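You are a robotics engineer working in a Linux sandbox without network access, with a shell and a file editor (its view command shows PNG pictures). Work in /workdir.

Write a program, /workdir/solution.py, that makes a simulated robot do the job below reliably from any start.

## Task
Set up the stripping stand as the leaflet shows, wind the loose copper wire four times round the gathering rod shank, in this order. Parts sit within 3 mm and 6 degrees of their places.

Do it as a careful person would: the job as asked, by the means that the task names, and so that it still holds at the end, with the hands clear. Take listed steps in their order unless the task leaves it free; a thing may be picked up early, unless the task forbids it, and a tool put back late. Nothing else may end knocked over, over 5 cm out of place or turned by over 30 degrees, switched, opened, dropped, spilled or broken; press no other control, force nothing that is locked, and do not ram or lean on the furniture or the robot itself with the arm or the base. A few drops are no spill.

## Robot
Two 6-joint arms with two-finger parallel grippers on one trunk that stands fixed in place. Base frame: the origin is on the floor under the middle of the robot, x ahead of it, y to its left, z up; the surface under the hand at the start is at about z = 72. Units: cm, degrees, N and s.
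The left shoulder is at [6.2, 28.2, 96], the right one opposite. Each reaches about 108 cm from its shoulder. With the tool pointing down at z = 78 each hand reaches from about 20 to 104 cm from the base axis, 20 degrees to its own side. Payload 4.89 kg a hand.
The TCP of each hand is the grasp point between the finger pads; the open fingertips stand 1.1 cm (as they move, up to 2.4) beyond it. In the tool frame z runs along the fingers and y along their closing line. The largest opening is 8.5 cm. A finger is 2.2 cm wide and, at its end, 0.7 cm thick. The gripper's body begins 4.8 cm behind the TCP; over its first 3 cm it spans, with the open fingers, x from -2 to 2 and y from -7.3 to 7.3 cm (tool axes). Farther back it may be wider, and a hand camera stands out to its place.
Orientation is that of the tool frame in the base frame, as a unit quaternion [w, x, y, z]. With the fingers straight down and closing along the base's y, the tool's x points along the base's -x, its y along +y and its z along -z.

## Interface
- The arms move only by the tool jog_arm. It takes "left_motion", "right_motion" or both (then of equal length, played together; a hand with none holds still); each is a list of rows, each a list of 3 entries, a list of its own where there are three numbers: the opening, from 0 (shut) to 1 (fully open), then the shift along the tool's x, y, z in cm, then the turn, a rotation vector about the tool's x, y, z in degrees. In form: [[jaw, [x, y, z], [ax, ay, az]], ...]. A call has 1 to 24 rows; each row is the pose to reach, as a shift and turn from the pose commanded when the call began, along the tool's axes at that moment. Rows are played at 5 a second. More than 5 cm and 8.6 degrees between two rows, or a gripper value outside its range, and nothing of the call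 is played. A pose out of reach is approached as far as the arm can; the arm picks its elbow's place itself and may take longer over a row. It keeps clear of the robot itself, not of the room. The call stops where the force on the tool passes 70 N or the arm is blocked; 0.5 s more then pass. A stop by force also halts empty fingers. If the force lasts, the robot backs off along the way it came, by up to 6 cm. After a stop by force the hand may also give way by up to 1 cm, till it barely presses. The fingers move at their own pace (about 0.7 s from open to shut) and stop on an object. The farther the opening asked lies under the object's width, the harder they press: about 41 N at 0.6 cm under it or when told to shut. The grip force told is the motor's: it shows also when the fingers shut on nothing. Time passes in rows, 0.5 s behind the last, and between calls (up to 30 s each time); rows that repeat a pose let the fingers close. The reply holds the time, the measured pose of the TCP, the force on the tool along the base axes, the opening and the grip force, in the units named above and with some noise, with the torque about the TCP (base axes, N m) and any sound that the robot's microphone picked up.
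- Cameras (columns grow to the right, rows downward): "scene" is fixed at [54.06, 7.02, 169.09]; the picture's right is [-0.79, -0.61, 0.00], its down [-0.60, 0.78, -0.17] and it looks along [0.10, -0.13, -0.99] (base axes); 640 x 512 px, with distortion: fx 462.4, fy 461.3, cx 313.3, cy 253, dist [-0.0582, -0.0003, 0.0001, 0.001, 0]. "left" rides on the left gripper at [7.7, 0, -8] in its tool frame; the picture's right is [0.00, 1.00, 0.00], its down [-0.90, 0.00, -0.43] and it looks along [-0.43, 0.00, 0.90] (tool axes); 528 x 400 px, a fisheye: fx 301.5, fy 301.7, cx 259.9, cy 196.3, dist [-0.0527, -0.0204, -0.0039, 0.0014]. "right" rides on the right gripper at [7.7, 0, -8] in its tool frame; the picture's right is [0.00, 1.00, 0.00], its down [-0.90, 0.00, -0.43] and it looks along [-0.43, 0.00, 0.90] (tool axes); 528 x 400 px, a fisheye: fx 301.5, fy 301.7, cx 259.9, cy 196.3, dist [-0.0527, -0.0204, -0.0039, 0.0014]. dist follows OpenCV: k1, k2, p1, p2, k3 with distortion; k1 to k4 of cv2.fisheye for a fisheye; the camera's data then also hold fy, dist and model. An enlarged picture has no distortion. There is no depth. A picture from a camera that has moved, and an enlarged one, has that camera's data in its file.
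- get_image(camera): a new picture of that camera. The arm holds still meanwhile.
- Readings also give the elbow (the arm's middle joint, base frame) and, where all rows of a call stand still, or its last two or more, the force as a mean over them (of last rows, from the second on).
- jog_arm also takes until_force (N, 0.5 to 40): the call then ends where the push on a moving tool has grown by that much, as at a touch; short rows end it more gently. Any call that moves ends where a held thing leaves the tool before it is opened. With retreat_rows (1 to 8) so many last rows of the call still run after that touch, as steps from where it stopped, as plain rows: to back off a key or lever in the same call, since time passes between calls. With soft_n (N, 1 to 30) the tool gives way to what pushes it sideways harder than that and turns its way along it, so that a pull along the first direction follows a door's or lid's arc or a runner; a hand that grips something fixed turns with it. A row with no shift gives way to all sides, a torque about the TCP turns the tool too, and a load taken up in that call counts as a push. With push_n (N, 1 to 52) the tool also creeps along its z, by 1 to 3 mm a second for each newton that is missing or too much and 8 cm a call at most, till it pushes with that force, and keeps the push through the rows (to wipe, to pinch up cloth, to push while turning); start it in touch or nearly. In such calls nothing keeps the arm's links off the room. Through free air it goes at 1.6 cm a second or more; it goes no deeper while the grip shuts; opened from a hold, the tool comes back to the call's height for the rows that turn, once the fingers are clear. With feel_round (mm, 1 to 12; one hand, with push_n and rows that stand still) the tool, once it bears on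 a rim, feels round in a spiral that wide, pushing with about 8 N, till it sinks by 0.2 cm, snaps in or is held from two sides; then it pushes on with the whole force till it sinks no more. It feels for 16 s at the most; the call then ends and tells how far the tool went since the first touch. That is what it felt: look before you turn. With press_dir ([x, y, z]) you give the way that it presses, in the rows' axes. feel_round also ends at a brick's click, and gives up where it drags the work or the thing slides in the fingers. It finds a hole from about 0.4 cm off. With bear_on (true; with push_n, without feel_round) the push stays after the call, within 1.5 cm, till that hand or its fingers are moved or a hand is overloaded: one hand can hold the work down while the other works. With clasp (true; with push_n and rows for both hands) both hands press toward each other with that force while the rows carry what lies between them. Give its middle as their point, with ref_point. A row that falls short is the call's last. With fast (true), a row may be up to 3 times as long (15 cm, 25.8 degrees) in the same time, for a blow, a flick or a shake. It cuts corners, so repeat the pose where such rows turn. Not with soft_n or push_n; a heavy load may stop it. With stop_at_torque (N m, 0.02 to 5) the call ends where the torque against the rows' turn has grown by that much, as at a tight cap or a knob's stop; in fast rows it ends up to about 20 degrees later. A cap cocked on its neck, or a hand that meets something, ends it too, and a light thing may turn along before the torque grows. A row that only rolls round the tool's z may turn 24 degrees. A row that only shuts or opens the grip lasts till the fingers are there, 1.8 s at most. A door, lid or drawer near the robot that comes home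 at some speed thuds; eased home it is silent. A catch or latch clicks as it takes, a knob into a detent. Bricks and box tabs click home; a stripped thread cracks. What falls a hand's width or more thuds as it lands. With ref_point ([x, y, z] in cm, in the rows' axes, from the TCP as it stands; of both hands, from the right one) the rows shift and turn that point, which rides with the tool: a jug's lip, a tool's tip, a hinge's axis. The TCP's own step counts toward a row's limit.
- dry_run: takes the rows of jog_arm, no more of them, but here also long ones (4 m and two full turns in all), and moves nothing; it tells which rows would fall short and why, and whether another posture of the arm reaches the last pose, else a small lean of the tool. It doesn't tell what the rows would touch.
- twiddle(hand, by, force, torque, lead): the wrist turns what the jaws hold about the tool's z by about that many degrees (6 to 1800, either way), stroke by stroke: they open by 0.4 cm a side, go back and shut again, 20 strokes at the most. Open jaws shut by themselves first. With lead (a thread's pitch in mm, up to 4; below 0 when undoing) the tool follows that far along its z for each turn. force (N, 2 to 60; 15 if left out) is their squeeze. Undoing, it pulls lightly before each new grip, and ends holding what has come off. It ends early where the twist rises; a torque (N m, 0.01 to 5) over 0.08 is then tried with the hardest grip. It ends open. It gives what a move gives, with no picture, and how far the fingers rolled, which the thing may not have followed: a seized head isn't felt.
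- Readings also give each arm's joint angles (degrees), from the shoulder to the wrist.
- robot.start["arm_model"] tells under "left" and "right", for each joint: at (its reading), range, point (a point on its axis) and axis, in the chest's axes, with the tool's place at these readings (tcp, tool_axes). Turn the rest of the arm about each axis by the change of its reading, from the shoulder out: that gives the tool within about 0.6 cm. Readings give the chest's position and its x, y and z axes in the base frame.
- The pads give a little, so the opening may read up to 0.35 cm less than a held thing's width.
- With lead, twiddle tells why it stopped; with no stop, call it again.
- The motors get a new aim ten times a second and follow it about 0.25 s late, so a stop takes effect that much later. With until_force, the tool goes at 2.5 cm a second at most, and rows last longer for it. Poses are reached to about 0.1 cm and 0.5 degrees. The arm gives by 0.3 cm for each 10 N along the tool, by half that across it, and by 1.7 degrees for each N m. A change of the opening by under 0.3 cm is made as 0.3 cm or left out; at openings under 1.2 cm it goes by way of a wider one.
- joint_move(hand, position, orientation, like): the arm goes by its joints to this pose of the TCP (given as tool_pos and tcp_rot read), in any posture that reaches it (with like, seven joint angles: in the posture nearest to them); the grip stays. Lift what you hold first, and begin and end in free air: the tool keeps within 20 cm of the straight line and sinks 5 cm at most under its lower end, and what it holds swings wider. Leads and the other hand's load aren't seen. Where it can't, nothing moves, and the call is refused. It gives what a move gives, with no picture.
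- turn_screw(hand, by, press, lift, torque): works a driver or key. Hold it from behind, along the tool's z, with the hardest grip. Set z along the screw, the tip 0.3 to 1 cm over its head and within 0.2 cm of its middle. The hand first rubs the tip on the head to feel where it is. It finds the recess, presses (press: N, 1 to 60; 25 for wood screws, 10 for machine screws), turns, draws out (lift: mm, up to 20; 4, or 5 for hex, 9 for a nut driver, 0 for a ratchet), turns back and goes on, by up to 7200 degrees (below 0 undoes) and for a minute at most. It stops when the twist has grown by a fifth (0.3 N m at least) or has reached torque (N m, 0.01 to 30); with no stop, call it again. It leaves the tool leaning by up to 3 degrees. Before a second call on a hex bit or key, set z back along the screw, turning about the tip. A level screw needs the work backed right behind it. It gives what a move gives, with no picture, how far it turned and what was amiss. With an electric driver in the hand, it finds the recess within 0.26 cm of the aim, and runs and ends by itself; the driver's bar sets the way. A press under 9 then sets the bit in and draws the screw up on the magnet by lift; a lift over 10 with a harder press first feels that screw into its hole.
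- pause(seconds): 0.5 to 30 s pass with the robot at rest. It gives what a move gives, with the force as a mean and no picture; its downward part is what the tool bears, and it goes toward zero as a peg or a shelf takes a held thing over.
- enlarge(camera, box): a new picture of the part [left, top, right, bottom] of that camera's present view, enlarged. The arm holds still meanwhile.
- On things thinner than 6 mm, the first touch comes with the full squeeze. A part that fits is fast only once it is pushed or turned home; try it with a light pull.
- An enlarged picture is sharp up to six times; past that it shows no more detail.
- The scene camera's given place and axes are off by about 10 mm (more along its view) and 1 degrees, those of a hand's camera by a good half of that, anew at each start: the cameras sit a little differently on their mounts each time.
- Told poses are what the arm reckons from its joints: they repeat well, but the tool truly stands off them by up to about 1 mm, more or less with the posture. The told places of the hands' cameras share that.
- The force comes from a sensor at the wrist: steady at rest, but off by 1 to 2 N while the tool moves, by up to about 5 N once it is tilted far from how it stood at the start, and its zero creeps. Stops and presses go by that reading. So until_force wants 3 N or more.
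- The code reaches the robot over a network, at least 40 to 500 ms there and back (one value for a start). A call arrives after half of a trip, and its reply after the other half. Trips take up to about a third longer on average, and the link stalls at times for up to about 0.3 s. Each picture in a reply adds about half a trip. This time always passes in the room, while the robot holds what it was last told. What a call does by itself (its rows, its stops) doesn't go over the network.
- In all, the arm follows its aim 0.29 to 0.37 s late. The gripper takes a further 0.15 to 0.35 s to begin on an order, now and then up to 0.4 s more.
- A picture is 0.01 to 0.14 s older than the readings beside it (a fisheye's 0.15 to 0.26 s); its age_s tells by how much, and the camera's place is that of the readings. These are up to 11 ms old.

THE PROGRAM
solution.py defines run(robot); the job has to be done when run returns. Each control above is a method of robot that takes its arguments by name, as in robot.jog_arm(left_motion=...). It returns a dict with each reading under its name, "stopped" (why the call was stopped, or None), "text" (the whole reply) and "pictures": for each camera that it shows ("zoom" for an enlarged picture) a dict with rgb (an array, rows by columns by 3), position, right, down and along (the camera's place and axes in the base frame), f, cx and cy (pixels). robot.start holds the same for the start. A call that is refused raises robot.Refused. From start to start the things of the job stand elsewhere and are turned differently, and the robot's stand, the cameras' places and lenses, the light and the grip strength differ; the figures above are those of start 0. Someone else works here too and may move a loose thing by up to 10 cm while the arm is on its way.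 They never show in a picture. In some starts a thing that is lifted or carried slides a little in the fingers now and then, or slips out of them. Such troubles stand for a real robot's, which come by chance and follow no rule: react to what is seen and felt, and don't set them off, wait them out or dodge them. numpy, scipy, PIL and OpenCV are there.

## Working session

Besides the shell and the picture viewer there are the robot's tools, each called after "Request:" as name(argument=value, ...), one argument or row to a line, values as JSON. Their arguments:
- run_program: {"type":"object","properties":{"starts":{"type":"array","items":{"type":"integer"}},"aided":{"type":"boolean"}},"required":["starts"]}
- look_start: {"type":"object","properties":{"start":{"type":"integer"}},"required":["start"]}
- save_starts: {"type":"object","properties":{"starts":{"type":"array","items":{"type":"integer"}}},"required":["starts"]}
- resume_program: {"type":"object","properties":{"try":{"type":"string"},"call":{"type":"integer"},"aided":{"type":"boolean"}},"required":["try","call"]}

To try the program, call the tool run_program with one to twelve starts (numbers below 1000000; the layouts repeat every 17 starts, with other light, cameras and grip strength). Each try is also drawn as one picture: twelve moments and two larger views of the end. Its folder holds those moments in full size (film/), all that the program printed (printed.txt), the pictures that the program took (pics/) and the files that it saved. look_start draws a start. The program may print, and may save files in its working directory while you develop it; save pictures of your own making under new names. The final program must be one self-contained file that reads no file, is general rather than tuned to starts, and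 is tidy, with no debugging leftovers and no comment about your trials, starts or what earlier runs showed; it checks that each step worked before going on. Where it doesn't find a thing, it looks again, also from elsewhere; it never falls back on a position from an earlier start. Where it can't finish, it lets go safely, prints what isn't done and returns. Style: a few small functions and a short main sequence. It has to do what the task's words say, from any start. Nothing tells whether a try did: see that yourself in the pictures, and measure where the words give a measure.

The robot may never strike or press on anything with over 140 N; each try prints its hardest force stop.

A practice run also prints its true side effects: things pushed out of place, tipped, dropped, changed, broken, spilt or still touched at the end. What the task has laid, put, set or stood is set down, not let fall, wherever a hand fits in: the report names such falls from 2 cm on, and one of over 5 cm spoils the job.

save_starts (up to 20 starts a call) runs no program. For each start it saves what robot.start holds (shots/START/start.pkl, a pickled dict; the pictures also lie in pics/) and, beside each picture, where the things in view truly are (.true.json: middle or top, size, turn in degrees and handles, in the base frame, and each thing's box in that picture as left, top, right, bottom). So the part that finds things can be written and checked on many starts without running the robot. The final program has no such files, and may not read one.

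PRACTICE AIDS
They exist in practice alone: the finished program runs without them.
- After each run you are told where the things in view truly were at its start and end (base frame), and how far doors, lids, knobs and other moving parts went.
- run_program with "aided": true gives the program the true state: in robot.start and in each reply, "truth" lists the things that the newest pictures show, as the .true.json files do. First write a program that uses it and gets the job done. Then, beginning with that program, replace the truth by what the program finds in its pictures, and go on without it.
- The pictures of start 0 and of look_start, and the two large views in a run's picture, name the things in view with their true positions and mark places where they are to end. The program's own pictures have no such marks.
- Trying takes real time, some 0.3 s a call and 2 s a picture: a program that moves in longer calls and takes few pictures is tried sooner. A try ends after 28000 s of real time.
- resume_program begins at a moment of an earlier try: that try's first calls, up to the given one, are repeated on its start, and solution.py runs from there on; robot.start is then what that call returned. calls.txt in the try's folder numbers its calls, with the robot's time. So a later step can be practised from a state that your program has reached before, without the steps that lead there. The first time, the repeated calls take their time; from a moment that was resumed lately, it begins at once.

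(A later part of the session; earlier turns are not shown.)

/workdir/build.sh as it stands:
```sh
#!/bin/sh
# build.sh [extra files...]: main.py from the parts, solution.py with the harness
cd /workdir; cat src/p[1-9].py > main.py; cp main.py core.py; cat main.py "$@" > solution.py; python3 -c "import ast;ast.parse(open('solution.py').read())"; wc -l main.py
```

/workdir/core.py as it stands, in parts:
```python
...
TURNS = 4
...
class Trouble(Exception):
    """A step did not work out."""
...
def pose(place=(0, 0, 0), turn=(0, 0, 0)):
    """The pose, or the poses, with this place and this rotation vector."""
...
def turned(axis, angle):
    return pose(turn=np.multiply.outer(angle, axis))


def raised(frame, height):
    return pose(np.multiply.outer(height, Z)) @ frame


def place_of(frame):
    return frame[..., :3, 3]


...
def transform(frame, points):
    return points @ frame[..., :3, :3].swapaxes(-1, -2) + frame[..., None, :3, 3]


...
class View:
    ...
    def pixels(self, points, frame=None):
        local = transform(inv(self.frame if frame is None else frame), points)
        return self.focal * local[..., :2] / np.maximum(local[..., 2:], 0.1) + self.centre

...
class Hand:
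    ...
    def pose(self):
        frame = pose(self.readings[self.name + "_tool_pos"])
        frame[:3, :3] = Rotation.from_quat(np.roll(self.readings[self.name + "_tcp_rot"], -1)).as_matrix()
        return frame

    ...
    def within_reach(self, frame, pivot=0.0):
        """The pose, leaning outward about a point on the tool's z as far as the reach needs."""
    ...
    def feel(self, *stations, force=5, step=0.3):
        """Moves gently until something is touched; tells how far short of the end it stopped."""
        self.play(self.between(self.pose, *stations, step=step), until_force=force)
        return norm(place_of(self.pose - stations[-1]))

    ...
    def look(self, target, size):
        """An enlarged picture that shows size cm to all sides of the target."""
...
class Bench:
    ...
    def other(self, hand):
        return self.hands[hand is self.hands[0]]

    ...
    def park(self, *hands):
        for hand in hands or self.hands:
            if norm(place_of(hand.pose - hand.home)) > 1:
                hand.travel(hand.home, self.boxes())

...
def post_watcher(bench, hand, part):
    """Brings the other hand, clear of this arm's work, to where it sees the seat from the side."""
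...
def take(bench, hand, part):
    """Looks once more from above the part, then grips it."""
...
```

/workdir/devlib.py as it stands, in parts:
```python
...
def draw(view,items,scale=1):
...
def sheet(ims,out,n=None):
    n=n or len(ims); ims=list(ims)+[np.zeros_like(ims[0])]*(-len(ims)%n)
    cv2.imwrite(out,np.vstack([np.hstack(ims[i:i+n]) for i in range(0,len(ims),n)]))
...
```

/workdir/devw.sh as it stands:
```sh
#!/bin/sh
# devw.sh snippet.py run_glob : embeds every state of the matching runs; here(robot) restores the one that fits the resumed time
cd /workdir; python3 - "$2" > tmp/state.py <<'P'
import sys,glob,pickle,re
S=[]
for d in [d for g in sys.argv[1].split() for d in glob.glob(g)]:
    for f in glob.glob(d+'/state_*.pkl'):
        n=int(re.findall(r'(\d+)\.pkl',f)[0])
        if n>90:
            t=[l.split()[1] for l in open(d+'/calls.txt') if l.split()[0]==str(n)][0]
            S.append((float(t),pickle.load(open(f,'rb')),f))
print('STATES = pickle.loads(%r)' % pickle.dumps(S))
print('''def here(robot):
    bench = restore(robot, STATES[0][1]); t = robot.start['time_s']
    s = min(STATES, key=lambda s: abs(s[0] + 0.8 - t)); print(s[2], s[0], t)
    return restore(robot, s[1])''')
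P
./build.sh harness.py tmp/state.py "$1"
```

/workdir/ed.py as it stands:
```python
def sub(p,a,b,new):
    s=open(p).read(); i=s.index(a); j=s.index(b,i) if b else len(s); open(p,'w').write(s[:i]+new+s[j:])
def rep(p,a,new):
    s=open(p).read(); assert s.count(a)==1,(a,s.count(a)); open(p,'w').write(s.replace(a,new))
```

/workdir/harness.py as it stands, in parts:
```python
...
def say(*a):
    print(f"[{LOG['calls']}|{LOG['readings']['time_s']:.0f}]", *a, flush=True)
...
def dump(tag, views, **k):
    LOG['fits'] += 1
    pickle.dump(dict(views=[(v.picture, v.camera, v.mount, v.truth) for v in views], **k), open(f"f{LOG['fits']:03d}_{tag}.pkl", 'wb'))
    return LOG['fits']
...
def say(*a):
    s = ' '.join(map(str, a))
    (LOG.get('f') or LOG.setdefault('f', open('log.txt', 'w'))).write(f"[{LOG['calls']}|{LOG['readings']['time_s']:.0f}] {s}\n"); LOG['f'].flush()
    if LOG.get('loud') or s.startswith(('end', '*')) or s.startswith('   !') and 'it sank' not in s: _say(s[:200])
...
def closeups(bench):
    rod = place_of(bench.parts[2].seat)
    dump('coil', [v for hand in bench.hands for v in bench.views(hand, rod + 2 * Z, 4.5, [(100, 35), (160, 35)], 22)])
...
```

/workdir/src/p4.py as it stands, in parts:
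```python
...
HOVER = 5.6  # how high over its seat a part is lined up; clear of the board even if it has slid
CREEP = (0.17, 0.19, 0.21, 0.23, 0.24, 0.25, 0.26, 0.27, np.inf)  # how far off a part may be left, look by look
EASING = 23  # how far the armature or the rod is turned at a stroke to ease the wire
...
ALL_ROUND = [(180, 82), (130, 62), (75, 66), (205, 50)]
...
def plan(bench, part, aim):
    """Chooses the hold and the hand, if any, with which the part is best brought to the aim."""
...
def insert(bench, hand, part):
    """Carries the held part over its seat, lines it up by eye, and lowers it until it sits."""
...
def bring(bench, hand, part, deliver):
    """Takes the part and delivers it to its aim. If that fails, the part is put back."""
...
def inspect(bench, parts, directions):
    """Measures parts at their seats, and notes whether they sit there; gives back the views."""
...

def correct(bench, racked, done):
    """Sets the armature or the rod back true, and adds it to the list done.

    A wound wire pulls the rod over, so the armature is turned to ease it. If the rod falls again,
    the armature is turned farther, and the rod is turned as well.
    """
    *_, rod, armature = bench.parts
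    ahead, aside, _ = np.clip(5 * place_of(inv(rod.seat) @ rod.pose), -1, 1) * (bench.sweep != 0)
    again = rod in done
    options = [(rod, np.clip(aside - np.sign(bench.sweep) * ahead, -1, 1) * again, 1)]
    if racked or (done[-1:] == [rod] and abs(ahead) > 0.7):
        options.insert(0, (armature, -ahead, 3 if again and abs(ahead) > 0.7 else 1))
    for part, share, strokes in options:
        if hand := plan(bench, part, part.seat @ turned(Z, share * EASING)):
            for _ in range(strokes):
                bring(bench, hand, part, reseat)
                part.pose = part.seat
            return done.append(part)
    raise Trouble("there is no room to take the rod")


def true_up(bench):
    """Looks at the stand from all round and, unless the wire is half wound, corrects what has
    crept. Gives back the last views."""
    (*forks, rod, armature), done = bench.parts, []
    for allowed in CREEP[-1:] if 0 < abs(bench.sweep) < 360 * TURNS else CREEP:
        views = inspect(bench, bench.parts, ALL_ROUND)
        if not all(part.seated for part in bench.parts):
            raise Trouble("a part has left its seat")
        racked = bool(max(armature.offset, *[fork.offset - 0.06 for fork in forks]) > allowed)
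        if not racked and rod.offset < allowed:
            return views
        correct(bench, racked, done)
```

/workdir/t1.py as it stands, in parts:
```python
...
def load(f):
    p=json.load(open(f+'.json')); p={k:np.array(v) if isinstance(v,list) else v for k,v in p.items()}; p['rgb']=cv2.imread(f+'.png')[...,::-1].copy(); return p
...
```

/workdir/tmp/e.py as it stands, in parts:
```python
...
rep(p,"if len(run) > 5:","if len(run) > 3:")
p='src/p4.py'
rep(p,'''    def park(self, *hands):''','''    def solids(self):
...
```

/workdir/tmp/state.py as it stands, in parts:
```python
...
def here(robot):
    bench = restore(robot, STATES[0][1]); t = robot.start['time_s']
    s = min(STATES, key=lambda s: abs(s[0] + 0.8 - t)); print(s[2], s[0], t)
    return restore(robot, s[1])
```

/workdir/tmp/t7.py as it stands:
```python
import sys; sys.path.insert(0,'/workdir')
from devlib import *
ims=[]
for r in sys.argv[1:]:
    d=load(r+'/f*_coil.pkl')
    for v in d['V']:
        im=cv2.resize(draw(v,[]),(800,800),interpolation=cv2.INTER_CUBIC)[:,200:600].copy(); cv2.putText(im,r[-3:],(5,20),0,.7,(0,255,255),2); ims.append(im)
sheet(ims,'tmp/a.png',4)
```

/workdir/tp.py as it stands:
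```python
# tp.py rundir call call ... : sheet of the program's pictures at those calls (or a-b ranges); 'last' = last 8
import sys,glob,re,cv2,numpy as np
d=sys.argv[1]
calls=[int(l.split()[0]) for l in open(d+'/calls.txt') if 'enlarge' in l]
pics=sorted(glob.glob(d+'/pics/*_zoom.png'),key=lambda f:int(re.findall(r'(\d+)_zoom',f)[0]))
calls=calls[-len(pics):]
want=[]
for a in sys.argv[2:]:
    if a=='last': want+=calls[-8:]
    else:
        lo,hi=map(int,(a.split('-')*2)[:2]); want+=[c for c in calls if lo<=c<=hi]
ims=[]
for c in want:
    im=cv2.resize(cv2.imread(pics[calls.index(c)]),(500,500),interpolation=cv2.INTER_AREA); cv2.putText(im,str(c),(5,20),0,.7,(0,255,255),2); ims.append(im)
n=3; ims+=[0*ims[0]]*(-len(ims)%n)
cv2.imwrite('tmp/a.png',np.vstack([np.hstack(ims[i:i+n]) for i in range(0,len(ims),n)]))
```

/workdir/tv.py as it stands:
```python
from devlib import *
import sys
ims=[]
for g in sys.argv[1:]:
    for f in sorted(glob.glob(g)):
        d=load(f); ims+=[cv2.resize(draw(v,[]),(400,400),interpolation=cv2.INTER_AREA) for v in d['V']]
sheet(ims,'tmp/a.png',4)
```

```bash
cd /workdir; python3 - <<'P'
import pickle,glob,json,re,numpy as np
for d,c in (('runs/057_start147',222),('runs/057_start142',194),('runs/057_start145',194)):
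    s=pickle.load(open(f'{d}/state_{c}.pkl','rb')); rod=s['parts'][2][1][:3,3]
    calls=[int(l.split()[0]) for l in open(d+'/calls.txt') if 'enlarge' in l]
    pics=sorted(glob.glob(d+'/pics/*_zoom.json'),key=lambda f:int(re.findall(r'(\d+)_zoom',f)[0]))
    print(d,s['sweep'],[(k,round(float(json.load(open(p))['position'][1]-rod[1]))) for k,p in zip(calls,pics) if 147<k<c-18])
for f in ('runs/056_start130/state_221.pkl','runs/054_start108/state_224.pkl','runs/055_start125/state_396.pkl'): print(f,pickle.load(open(f,'rb'))['sweep'])
P
grep "\* " runs/056_start130/log.txt | cut -c1-110
```

```text
runs/057_start147 -1485.0 [(151, 11), (154, 21), (156, 22), (159, 4), (163, 4), (166, 2), (169, 11), (172, 20), (183, -15), (186, 16), (189, -12), (192, 12), (194, -10), (196, 9)]
runs/057_start142 1485.0 [(152, -19), (155, 18), (158, -16), (161, 14), (164, -13), (167, 11), (169, -10)]
runs/057_start145 -1485.0 [(154, -18), (157, 16), (160, -15), (163, 13), (166, -11), (168, 9)]
runs/056_start130/state_221.pkl 1485.0
runs/054_start108/state_224.pkl 1485.0
runs/055_start125/state_396.pkl 1485.0
[147|403] * seen 0.13,-0.03 0.09,-0.03 -0.02,0.04 0.01,0.07
[172|478] * trace21 len 18.0 sweep 22..52 tip [ 8.8 11.5 -1.3]
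[181|514] * drawn start 54 loose 11.0 -> [200.   13.4] [1.6, -0.4, -0.3]
[221|659] * seen 0.12,0.13 0.10,-0.12 0.37,-0.11 -0.13,-0.28
[252|738] * seen 0.10,-0.04 0.05,0.04 0.31,-0.21 -0.02,-0.06
[282|813] * seen 0.09,0.03 0.11,0.02 0.19,-0.13 -0.16,-0.14
[313|892] * seen 0.09,-0.02 0.10,0.04 0.31,-0.17 -0.06,-0.02
[343|968] * seen 0.09,-0.02 0.10,-0.09 0.06,-0.13 -0.16,-0.26
[374|1046] * seen 0.12,-0.06 0.10,0.01 0.27,-0.17 -0.01,0.05
[404|1121] * seen 0.09,-0.00 0.08,-0.06 0.11,-0.13 -0.07,-0.06
[404|1121] * trace34 len 1.75 sweep 1503..1498 tip [1.1 1.8 5.3]
[410|1144] * drawn start 1508 loose -0.3 -> [1507.7    4.1] [-0.6, 0.4, 0.1]
[437|1214] * seen 0.01,0.11 0.06,-0.10 0.28,-0.18 -0.31,-0.29
[468|1293] * seen 0.08,-0.04 0.12,0.02 0.29,-0.14 -0.15,-0.09
[498|1367] * seen 0.07,-0.01 0.10,0.00 0.36,-0.00 -0.15,-0.14
[529|1446] * seen 0.03,-0.01 0.11,0.02 0.30,-0.13 -0.14,-0.08
[559|1521] * seen 0.09,-0.01 0.06,-0.01 0.37,-0.05 -0.11,-0.16
[589|1596] * seen -0.04,-0.02 0.05,-0.03 0.12,-0.09 -0.26,-0.16
[620|1675] * seen 0.13,-0.03 0.13,0.02 0.35,-0.16 -0.03,-0.03
[650|1752] * seen 0.10,-0.02 0.10,-0.01 0.18,-0.10 -0.13,-0.11
[650|1752] * trace42 len 2.5 sweep 1504..1529 tip [0.1 3.  5.2]
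```

```bash
cd /workdir && python3 - <<'P'
from ed import *
import pickle,glob
for f in glob.glob('runs/057_start147/state_*.pkl'):
    s=pickle.load(open(f,'rb')); s['sweep']=abs(s['sweep']); pickle.dump(s,open(f,'wb'))
sub('src/p4.py','def correct(',None,'''def correct(bench, racked, done):
    """Sets the armature on racked forks, or else the rod, back true; tells which it was.

    A wound wire pulls the rod over, so the armature is turned to ease it. If the rod falls again,
    the armature is turned farther, stroke by stroke, and the rod is turned as well.
    """
    *_, rod, armature = bench.parts
    ahead, aside, _ = np.clip(5 * place_of(inv(rod.seat) @ rod.pose), -1, 1) * (bench.sweep != 0)
    options = [(rod, np.clip(aside - np.sign(bench.sweep) * ahead, -1, 1) * (rod in done), 1)]
    if racked:
        options.insert(0, (armature, -ahead * (armature not in done), 1))
    elif done[-1:] == [rod] and abs(ahead) == 1:
        options.insert(0, (armature, -ahead, 3))
    for part, share, strokes in options:
        if hand := plan(bench, part, part.seat @ turned(Z, share * EASING)):
            for _ in range(strokes):
                bring(bench, hand, part, reseat)
                part.pose = part.seat
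            return part
    raise Trouble("there is no room to take the rod")


def true_up(bench):
    """Looks at the stand from all round and, unless the wire is half wound, corrects what has
    crept. Gives back the last views."""
    (*forks, rod, armature), done = bench.parts, []
    for allowed in CREEP[-1:] if 0 < abs(bench.sweep) < 360 * TURNS else CREEP:
        views = inspect(bench, bench.parts, ALL_ROUND)
        if not all(part.seated for part in bench.parts):
            raise Trouble("a part has left its seat")
        racked = max(armature.offset, *[fork.offset - 0.06 for fork in forks]) > allowed
        leaning = rod.offset > allowed
        if not racked and not leaning:
            return views
        done.append(correct(bench, racked and not (leaning and done[-1:] == [armature]), done))
''')
rep('src/p4.py','CREEP = (0.17, 0.19, 0.21, 0.23, 0.24, 0.25, 0.26, 0.27, np.inf)  # how far off a part may be left, look by look',
 'CREEP = (0.17, 0.19, *np.linspace(0.21, 0.27, 9), np.inf)  # how far off a part may be left, look by look')
P
./devw.sh tmp/snip2.py 'runs/057_start142 runs/057_start147'; grep -h "^194 \|^222 " runs/057_start14[27]/calls.txt | cut -c1-30; grep -h "^223 " runs/057_start142/calls.txt | cut -c1-30
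```

```text
1247 main.py
194 622.9 s enlarge
222 697.1 s jog_arm
194 575.7 s enlarge
222 656.0 s enlarge
223 697.4 s enlarge
```

Request:
resume_program(
  try="057_start147",
  call=222,
)

```text
start 147: the program ran to its end; ended at 1350 s after 278 calls; force stops 0; side effects: none; picture: runs/069_start147/film.png
truly, at the start (base frame, cm): stand fork middle [75.4, -22.7, 77.2], turned -101.0 degrees; stand fork middle [74.5, -27.6, 77.2], turned -101.0 degrees; gathering rod middle [95.1, 20.4, 80.5], turned -88.0 degrees; scorched armature middle [74.5, 11.9, 73.8], turned 48.0 degrees; loose copper wire middle [72.4, 10.3, 73.6]; gathering rod shank top [95.1, 20.4, 80.5], turned -88.0 degrees; slotted block middle [75.0, -25.2, 73.1], turned -101.0 degrees; rod block middle [95.1, 20.4, 73.4], turned -88.0 degrees
truly, at the end (base frame, cm): stand fork middle [87.3, 0.8, 77.0], turned -90.0 degrees; stand fork middle [87.3, -11.0, 77.0], turned -90.0 degrees; gathering rod middle [79.0, -4.0, 80.6], turned -160.0 degrees; scorched armature middle [87.3, -4.6, 79.6], turned -90.0 degrees; loose copper wire middle [84.1, -3.5, 80.3]; gathering rod shank top [79.0, -4.0, 80.6], turned 1.0 degrees
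runs/057_start147/state_222.pkl 656.0 657.2
[23|711] * - 9,11 13,-10 34,-6 -17,-24
[54|787] * a-23 13,-11 7,-2 37,-2 -9,-9
[84|861] * r-0 14,-3 9,-12 30,3 -13,-29
[115|938] * a0 16,-8 6,-1 34,-3 -6,-4
[145|1011] * r-23 -6,-1 10,-8 9,1 -25,-23
[176|1086] * a0 9,1 6,4 32,13 -3,-1
[206|1160] * r-8 13,-5 3,-10 29,-9 -10,-26
[237|1236] * a0 10,-3 9,3 39,0 1,3
[267|1310] * r-23 10,-1 8,-8 20,-2 -10,-14
[267|1310] * trace9 len 2.5 sweep 1507..1515 tip [0.7 2.8 5.2]
[]
[278|1350] end real 482s pictures 84
```

Request:
resume_program(
  try="057_start142",
  call=194,
)

```text
start 142: the program ran to its end; ended at 918 s after 111 calls; force stops 0; side effects: none; picture: runs/070_start142/film.png
truly, at the start (base frame, cm): stand fork middle [59.1, -19.2, 77.2], turned -58.0 degrees; stand fork middle [61.7, -23.4, 77.2], turned -58.0 degrees; gathering rod middle [83.2, 17.9, 80.5], turned -80.0 degrees; scorched armature middle [67.5, 17.2, 73.8], turned 21.0 degrees; loose copper wire middle [67.5, 17.5, 73.9]; gathering rod shank top [83.2, 17.9, 80.5], turned -76.0 degrees; slotted block middle [60.4, -21.3, 73.1], turned -58.0 degrees; rod block middle [83.2, 17.9, 73.4], turned -80.0 degrees
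truly, at the end (base frame, cm): stand fork middle [77.3, 5.8, 77.0], turned -90.0 degrees; stand fork middle [77.3, -5.9, 77.0], turned -90.0 degrees; gathering rod middle [68.9, 1.1, 80.6], turned -80.0 degrees; scorched armature middle [77.2, 0.4, 79.6], turned -90.0 degrees; loose copper wire middle [75.0, 0.9, 81.3]; gathering rod shank top [68.9, 1.1, 80.6], turned 20.0 degrees; slotted block middle [60.4, -21.3, 73.1], turned -58.0 degrees
runs/057_start142/state_194.pkl 622.9 624.3
[22|675] * - 4,3 6,-1 22,2 -15,-8
[51|749] * a-23 4,1 9,-0 25,3 -9,-7
[80|820] * r-0 -0,3 4,-0 15,6 -16,-12
[100|878] * trace3 len 7.0 sweep 1543..1545 tip [-1.5  5.5  7.2]
[]
[111|918] end real 225s pictures 38
```

```bash
cd /workdir && rm -rf src_v12; cp -r src src_v12; cat > ta.py <<'P'
# ta.py glob views: crops round the armature (and rod) in a wire dump
from devlib import *
import sys
ims=[]
for g in sys.argv[1].split():
  for f in sorted(glob.glob(g)):
    d=load(f)
    for k in map(int,sys.argv[2:]):
        v=d['V'][k]; c=v.pixels(np.array([place_of(d['seats'][3])+(-3,1,1)]))[0]
        ims.append(cv2.resize(cv2.getRectSubPix(np.uint8(v.rgb[...,::-1]),(300,300),tuple(c)),(540,540),interpolation=cv2.INTER_CUBIC))
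sheet(ims,'tmp/a.png',3)
P
python3 ta.py 'runs/056_start130/f021*wire.pkl runs/069*/f*wire.pkl' 0 1 5; cp tmp/a.png tmp/b.png; python3 tmp/t7.py runs/069_start147
```

```text
(no output)
```

View /workdir/tmp/b.png

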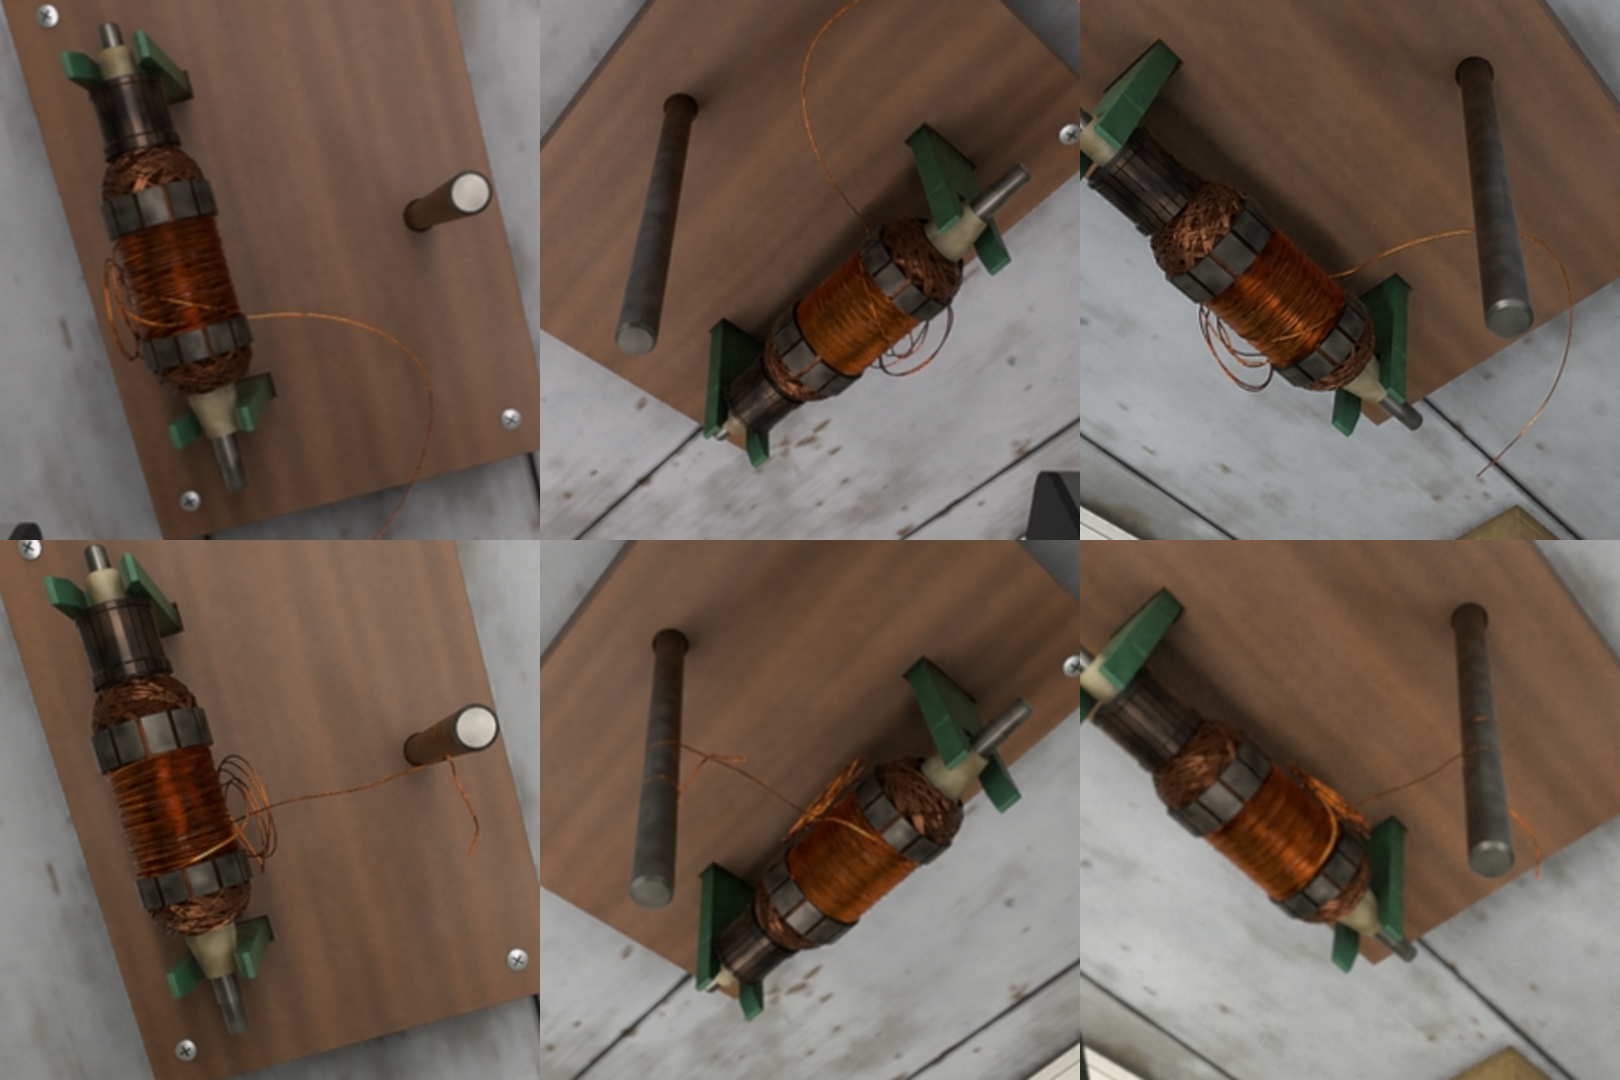

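View /workdir/tmp/a.png

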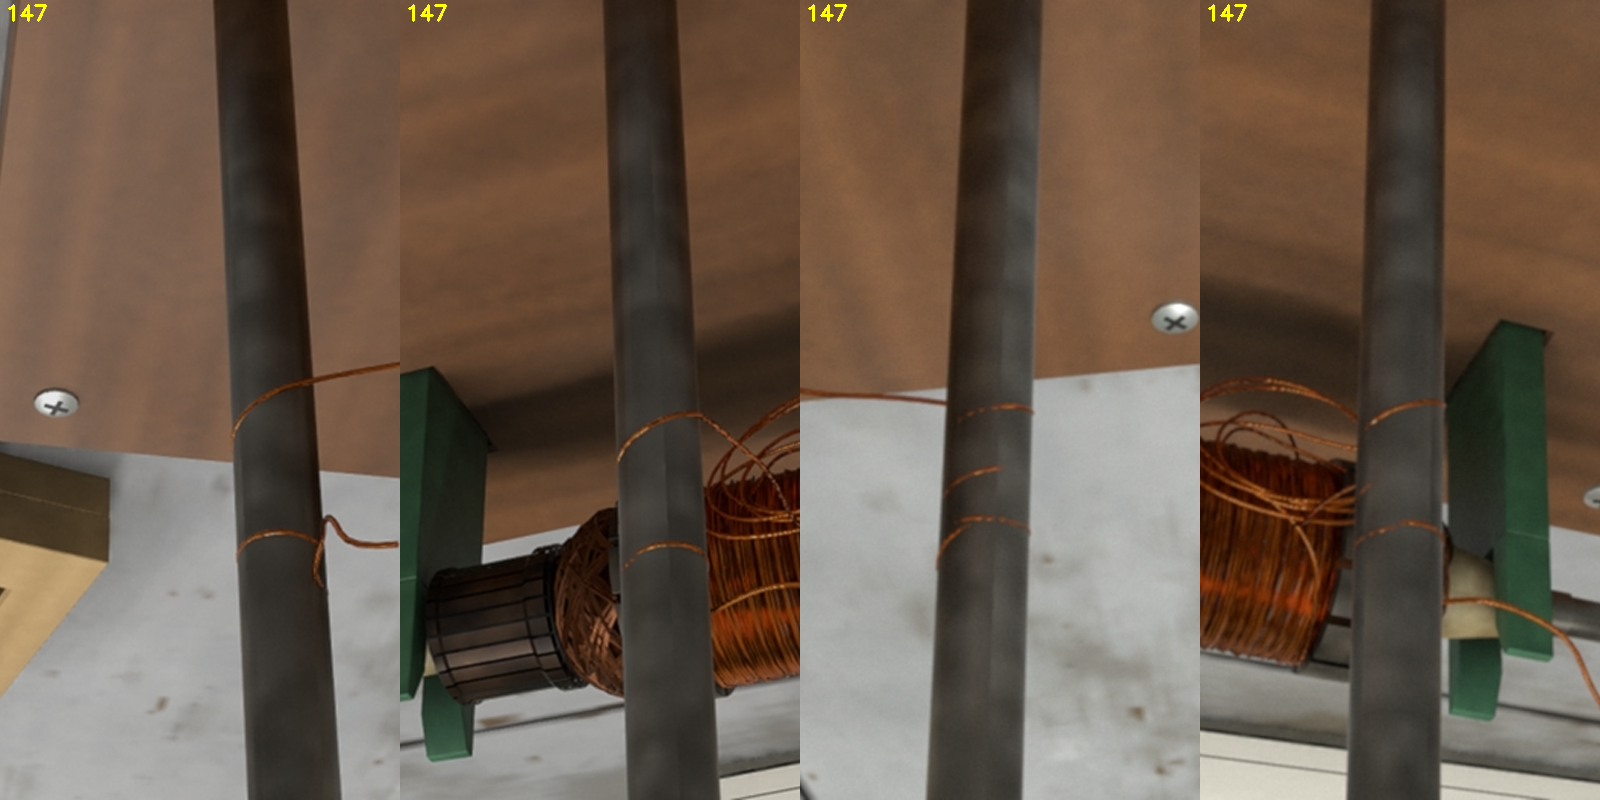

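```bash
cd /workdir && cat > tmp/snip3.py <<'P'
def _run(robot):
    bench = here(robot); *_, rod, arm = bench.parts
    hand = plan(bench, rod, rod.seat); w = bench.other(hand); V = []
    bench.park(w); take(bench, hand, rod)
    post_watcher(bench, hand, rod)
    for k in range(4):
        hand.feel(hand.within_reach(raised(hand.pose, (6, 4, 4, 5)[k])), force=8, step=.4)
        V.append(w.look(place_of(rod.seat) + 4 * Z + 2 * X, 4.5)); say('*', hand.pose[2, 3], hand.readings[hand.name + '_wrist_force'])
    dump('steps', V)
P
./devw.sh tmp/snip3.py 'runs/057_start147'
```

```text
1247 main.py
```

Request:
resume_program(
  try="057_start147",
  call=222,
)

```text
start 147: the program ran to its end; ended at 687 s after 16 calls; force stops 0; side effects: strip rod is still touched; picture: runs/071_start147/film.png
truly, at the start (base frame, cm): stand fork middle [75.4, -22.7, 77.2], turned -101.0 degrees; stand fork middle [74.5, -27.6, 77.2], turned -101.0 degrees; gathering rod middle [95.1, 20.4, 80.5], turned -88.0 degrees; scorched armature middle [74.5, 11.9, 73.8], turned 48.0 degrees; loose copper wire middle [72.4, 10.3, 73.6]; gathering rod shank top [95.1, 20.4, 80.5], turned -88.0 degrees; slotted block middle [75.0, -25.2, 73.1], turned -101.0 degrees; rod block middle [95.1, 20.4, 73.4], turned -88.0 degrees
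truly, at the end (base frame, cm): stand fork middle [87.3, 0.8, 77.0], turned -90.0 degrees; stand fork middle [87.3, -10.8, 77.0], turned -90.0 degrees; gathering rod middle [79.4, -3.9, 99.5], turned -104.0 degrees; scorched armature middle [77.5, -4.5, 77.0], turned 67.0 degrees; loose copper wire middle [78.3, -5.7, 81.6]; gathering rod shank top [79.4, -3.9, 99.5], turned -19.0 degrees; rod block middle [95.1, 20.4, 73.4], turned -88.0 degrees; slotted block middle [74.9, -25.2, 73.1], turned -105.0 degrees
runs/057_start147/state_222.pkl 656.0 657.2
[10|677] * 94.89 [3.3, 0.0, -4.2]
[12|680] * 99.1 [0.8, -0.4, -4.4]
[14|683] * 103.16 [0.5, -0.3, -2.7]
[16|687] * 108.12 [0.2, 0.1, -3.0]
[16|687] end real 52s pictures 5
```

```bash
cd /workdir && python3 tv.py 'runs/071_start147/f*steps.pkl'
```

```text
(no output)
```

View /workdir/tmp/a.png

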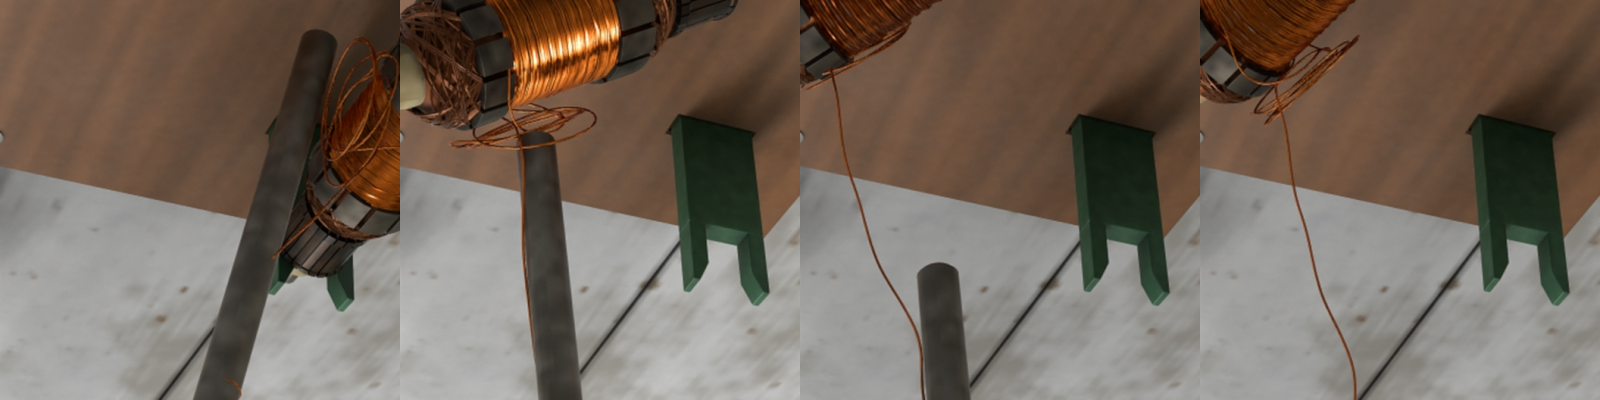

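```bash
cd /workdir; cat > tmp/snip3.py <<'P'
def _run(robot):
    bench = here(robot); *_, rod, arm = bench.parts
    for k in range(3):
        if k: bring(bench, plan(bench, rod, rod.seat @ turned(Z, -70)), rod, reseat); inspect(bench, bench.parts, [(130, 62)])
        closeups(bench)
    bench.park()
P
./devw.sh tmp/snip3.py 'runs/057_start147'
cat > tn.py <<'P'
# tn.py globs: narrow strips of the coil from every coil dump
from devlib import *
import sys
ims=[]
for f in sorted(x for g in sys.argv[1:] for x in glob.glob(g+'/f*_coil.pkl')):
    for v in load(f)['V']:
        im=cv2.resize(draw(v,[]),(800,800),interpolation=cv2.INTER_CUBIC)[150:700,400:535].copy(); cv2.putText(im,f.split('/')[1][-3:],(2,16),0,.55,(0,255,255),1); ims.append(im)
sheet(ims,'tmp/a.png',12)
P
```

```text
1247 main.py
```

Request:
resume_program(
  try="057_start147",
  call=222,
)

```text
start 147: the program ran to its end; ended at 821 s after 63 calls; force stops 0; side effects: none; picture: runs/072_start147/film.png
truly, at the start (base frame, cm): stand fork middle [75.4, -22.7, 77.2], turned -101.0 degrees; stand fork middle [74.5, -27.6, 77.2], turned -101.0 degrees; gathering rod middle [95.1, 20.4, 80.5], turned -88.0 degrees; scorched armature middle [74.5, 11.9, 73.8], turned 48.0 degrees; loose copper wire middle [72.4, 10.3, 73.6]; gathering rod shank top [95.1, 20.4, 80.5], turned -88.0 degrees; slotted block middle [75.0, -25.2, 73.1], turned -101.0 degrees; rod block middle [95.1, 20.4, 73.4], turned -88.0 degrees
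truly, at the end (base frame, cm): stand fork middle [87.3, 1.0, 77.0], turned -90.0 degrees; stand fork middle [87.3, -11.0, 77.0], turned -90.0 degrees; gathering rod middle [78.8, -4.1, 80.6], turned 131.0 degrees; scorched armature middle [87.2, -4.8, 79.6], turned -90.0 degrees; loose copper wire middle [84.1, -3.7, 80.0]; gathering rod shank top [78.8, -4.1, 80.6], turned -108.0 degrees
runs/057_start147/state_222.pkl 656.0 657.2
[27|723] * r-70 9,11 4,2 2,7 -14,-28
[52|789] * r-70 10,10 12,-13 -3,-11 -17,-28
[63|821] end real 127s pictures 18
```

```bash
cd /workdir && python3 tn.py 'runs/072_start147'
```

```text
(no output)
```

View /workdir/tmp/a.png

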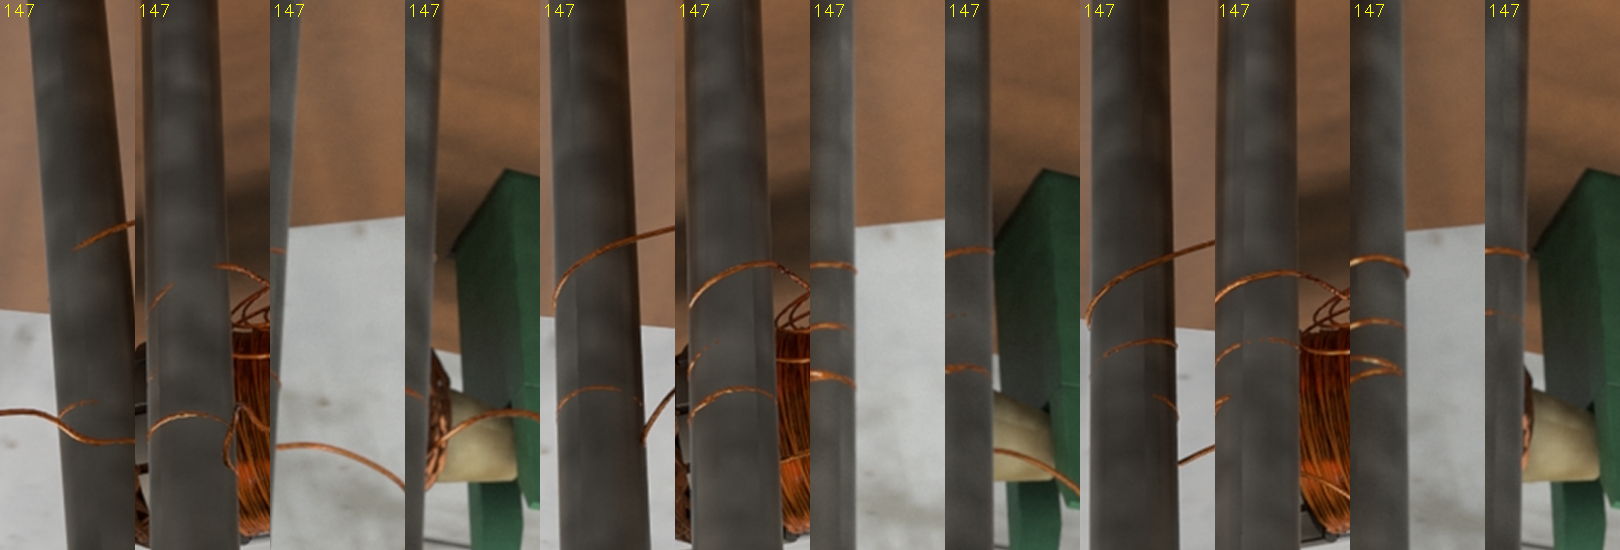

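```bash
cd /workdir && cat > tn.py <<'P'
# tn.py scale globs: strips of the coil, centred on the rod, from every coil dump
from devlib import *
import sys
ims=[]; S=float(sys.argv[1])
for f in sorted(x for g in sys.argv[2:] for x in glob.glob(g if g.endswith('pkl') else g+'/f*_coil.pkl')):
    st=pickle.load(open(max(glob.glob(f.rsplit('/',1)[0]+'/state_*.pkl'),key=lambda s:int(s.split('_')[-1][:-4])),'rb')); rod=st['parts'][2][0]
    for v in load(f)['V']:
        c=v.pixels(transform(rod,np.array([[0,0,3.3]])))[0]
        im=cv2.getRectSubPix(np.uint8(v.rgb[...,::-1]),(100,280),tuple(c))
        im=cv2.resize(np.uint8(255*(im/255)**.75),None,fx=S,fy=S,interpolation=cv2.INTER_CUBIC); cv2.putText(im,f.split('/')[1][-3:],(2,16),0,.55,(0,255,255),1); ims.append(im)
sheet(ims,'tmp/a.png',int(16/S))
P
ls runs/072_start147/*coil.pkl; python3 tn.py 4 runs/072_start147/f005_coil.pkl
```

```text
runs/072_start147/f001_coil.pkl
runs/072_start147/f003_coil.pkl
runs/072_start147/f005_coil.pkl
```

View /workdir/tmp/a.png

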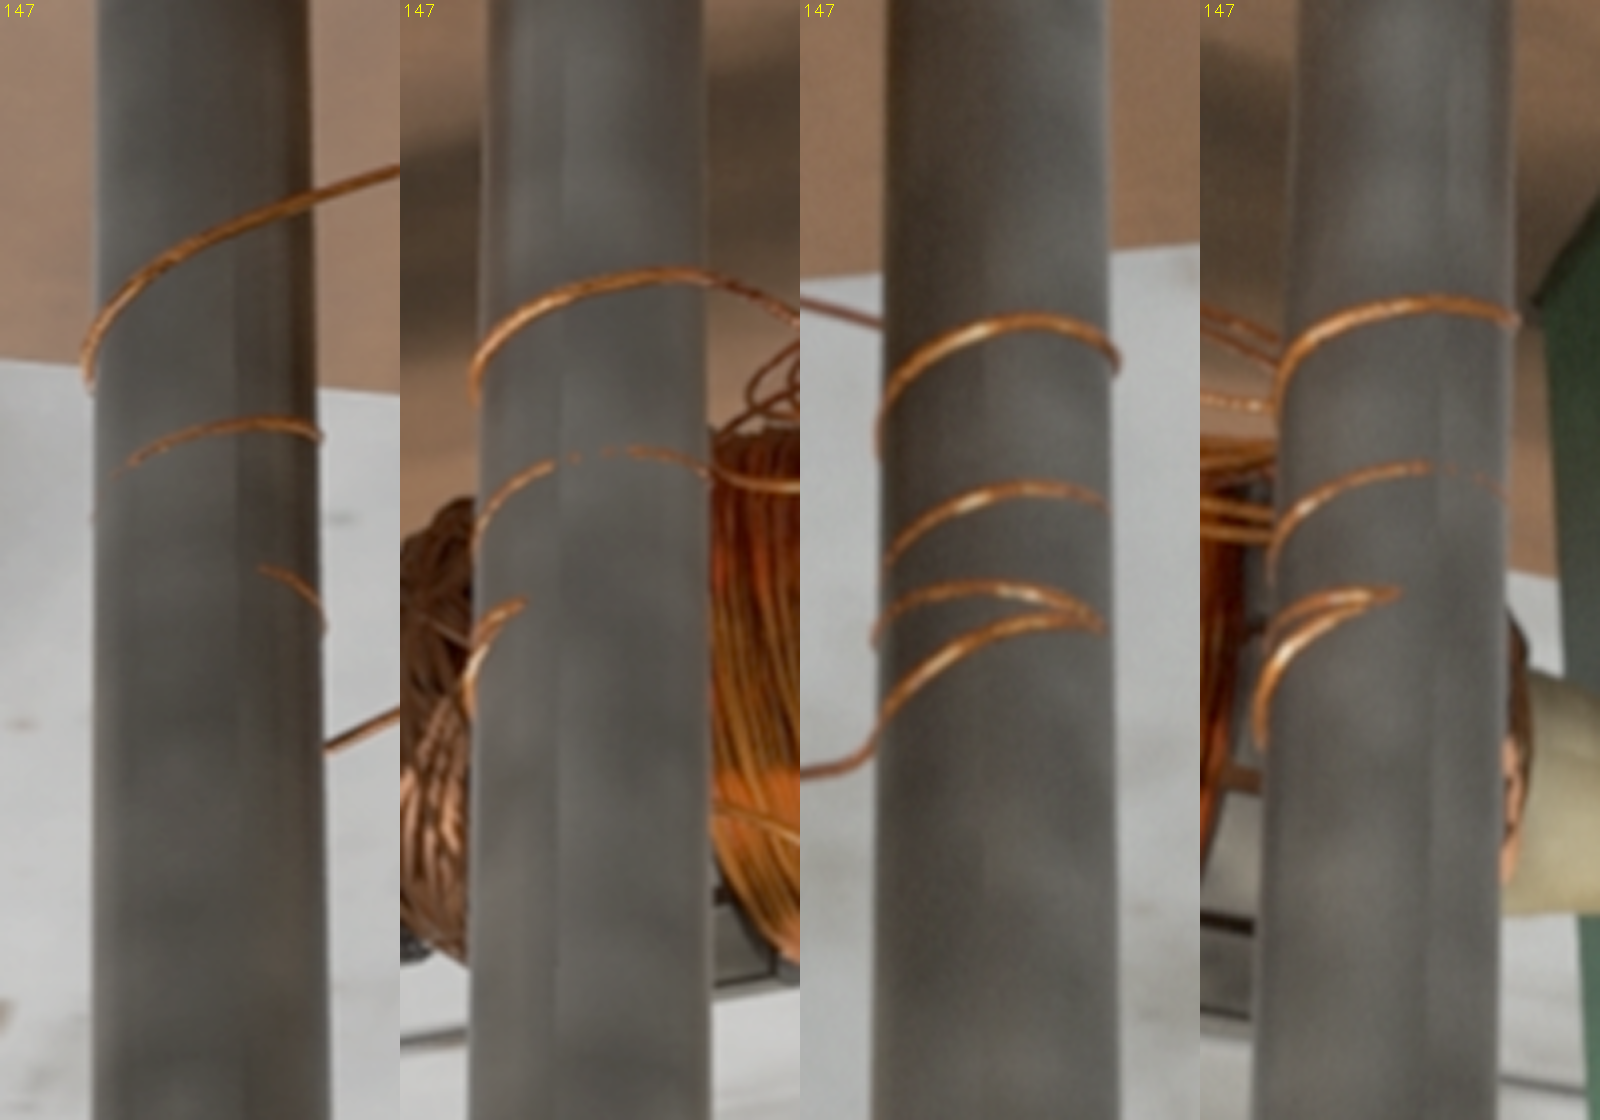

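```bash
cd /workdir; python3 - <<'P'
import glob,re,json,numpy as np
d='runs/057_start148'
L=[l.split() for l in open(d+'/calls.txt')]
calls=[int(l[0]) for l in L if l[3]=='enlarge']
pics=sorted(glob.glob(d+'/pics/*_zoom.json'),key=lambda f:int(re.findall(r'(\d+)_zoom',f)[0]))
print(' '.join(f"{k}:{json.load(open(p))['position'][2]:.0f}" for k,p in zip(calls,pics) if k>90))
print([' '.join(l) for l in L if len(l)>4][:5])
P
```

```text
94:100 97:100 100:97 102:98 105:90 114:120 116:123 119:120 121:123 124:97 126:97 128:90 136:112 137:94 139:112 140:94 142:112 143:94 151:100 154:100 157:106 159:103 161:104 164:100 167:106 169:103 171:104 174:100 177:104 180:101 182:101 185:97 189:104 192:101 194:102 196:98 209:95 212:95 215:95 218:95 221:95 224:95 226:95 234:106 236:103 238:104 241:100 244:106 246:103 248:104 251:100 254:95 263:112 265:103 267:104 270:100 273:106 275:103 277:104 280:100 283:104 292:106 294:103 296:104 299:100 302:106 304:103 306:104 309:100
[]
```

```bash
cd /workdir && sed -n '103,114p' runs/057_start148/calls.txt | tr '\n' ';'; python3 tp.py runs/057_start148 100 102 105 124 126 128
```

```text
103 297.1 s jog_arm;104 298.3 s jog_arm;105 298.5 s enlarge;106 300.1 s jog_arm;107 303.7 s jog_arm;108 305.3 s jog_arm;109 307.1 s jog_arm;110 309.3 s jog_arm;111 310.9 s jog_arm;112 312.8 s jog_arm;113 317.2 s jog_arm;114 317.4 s enlarge;
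```

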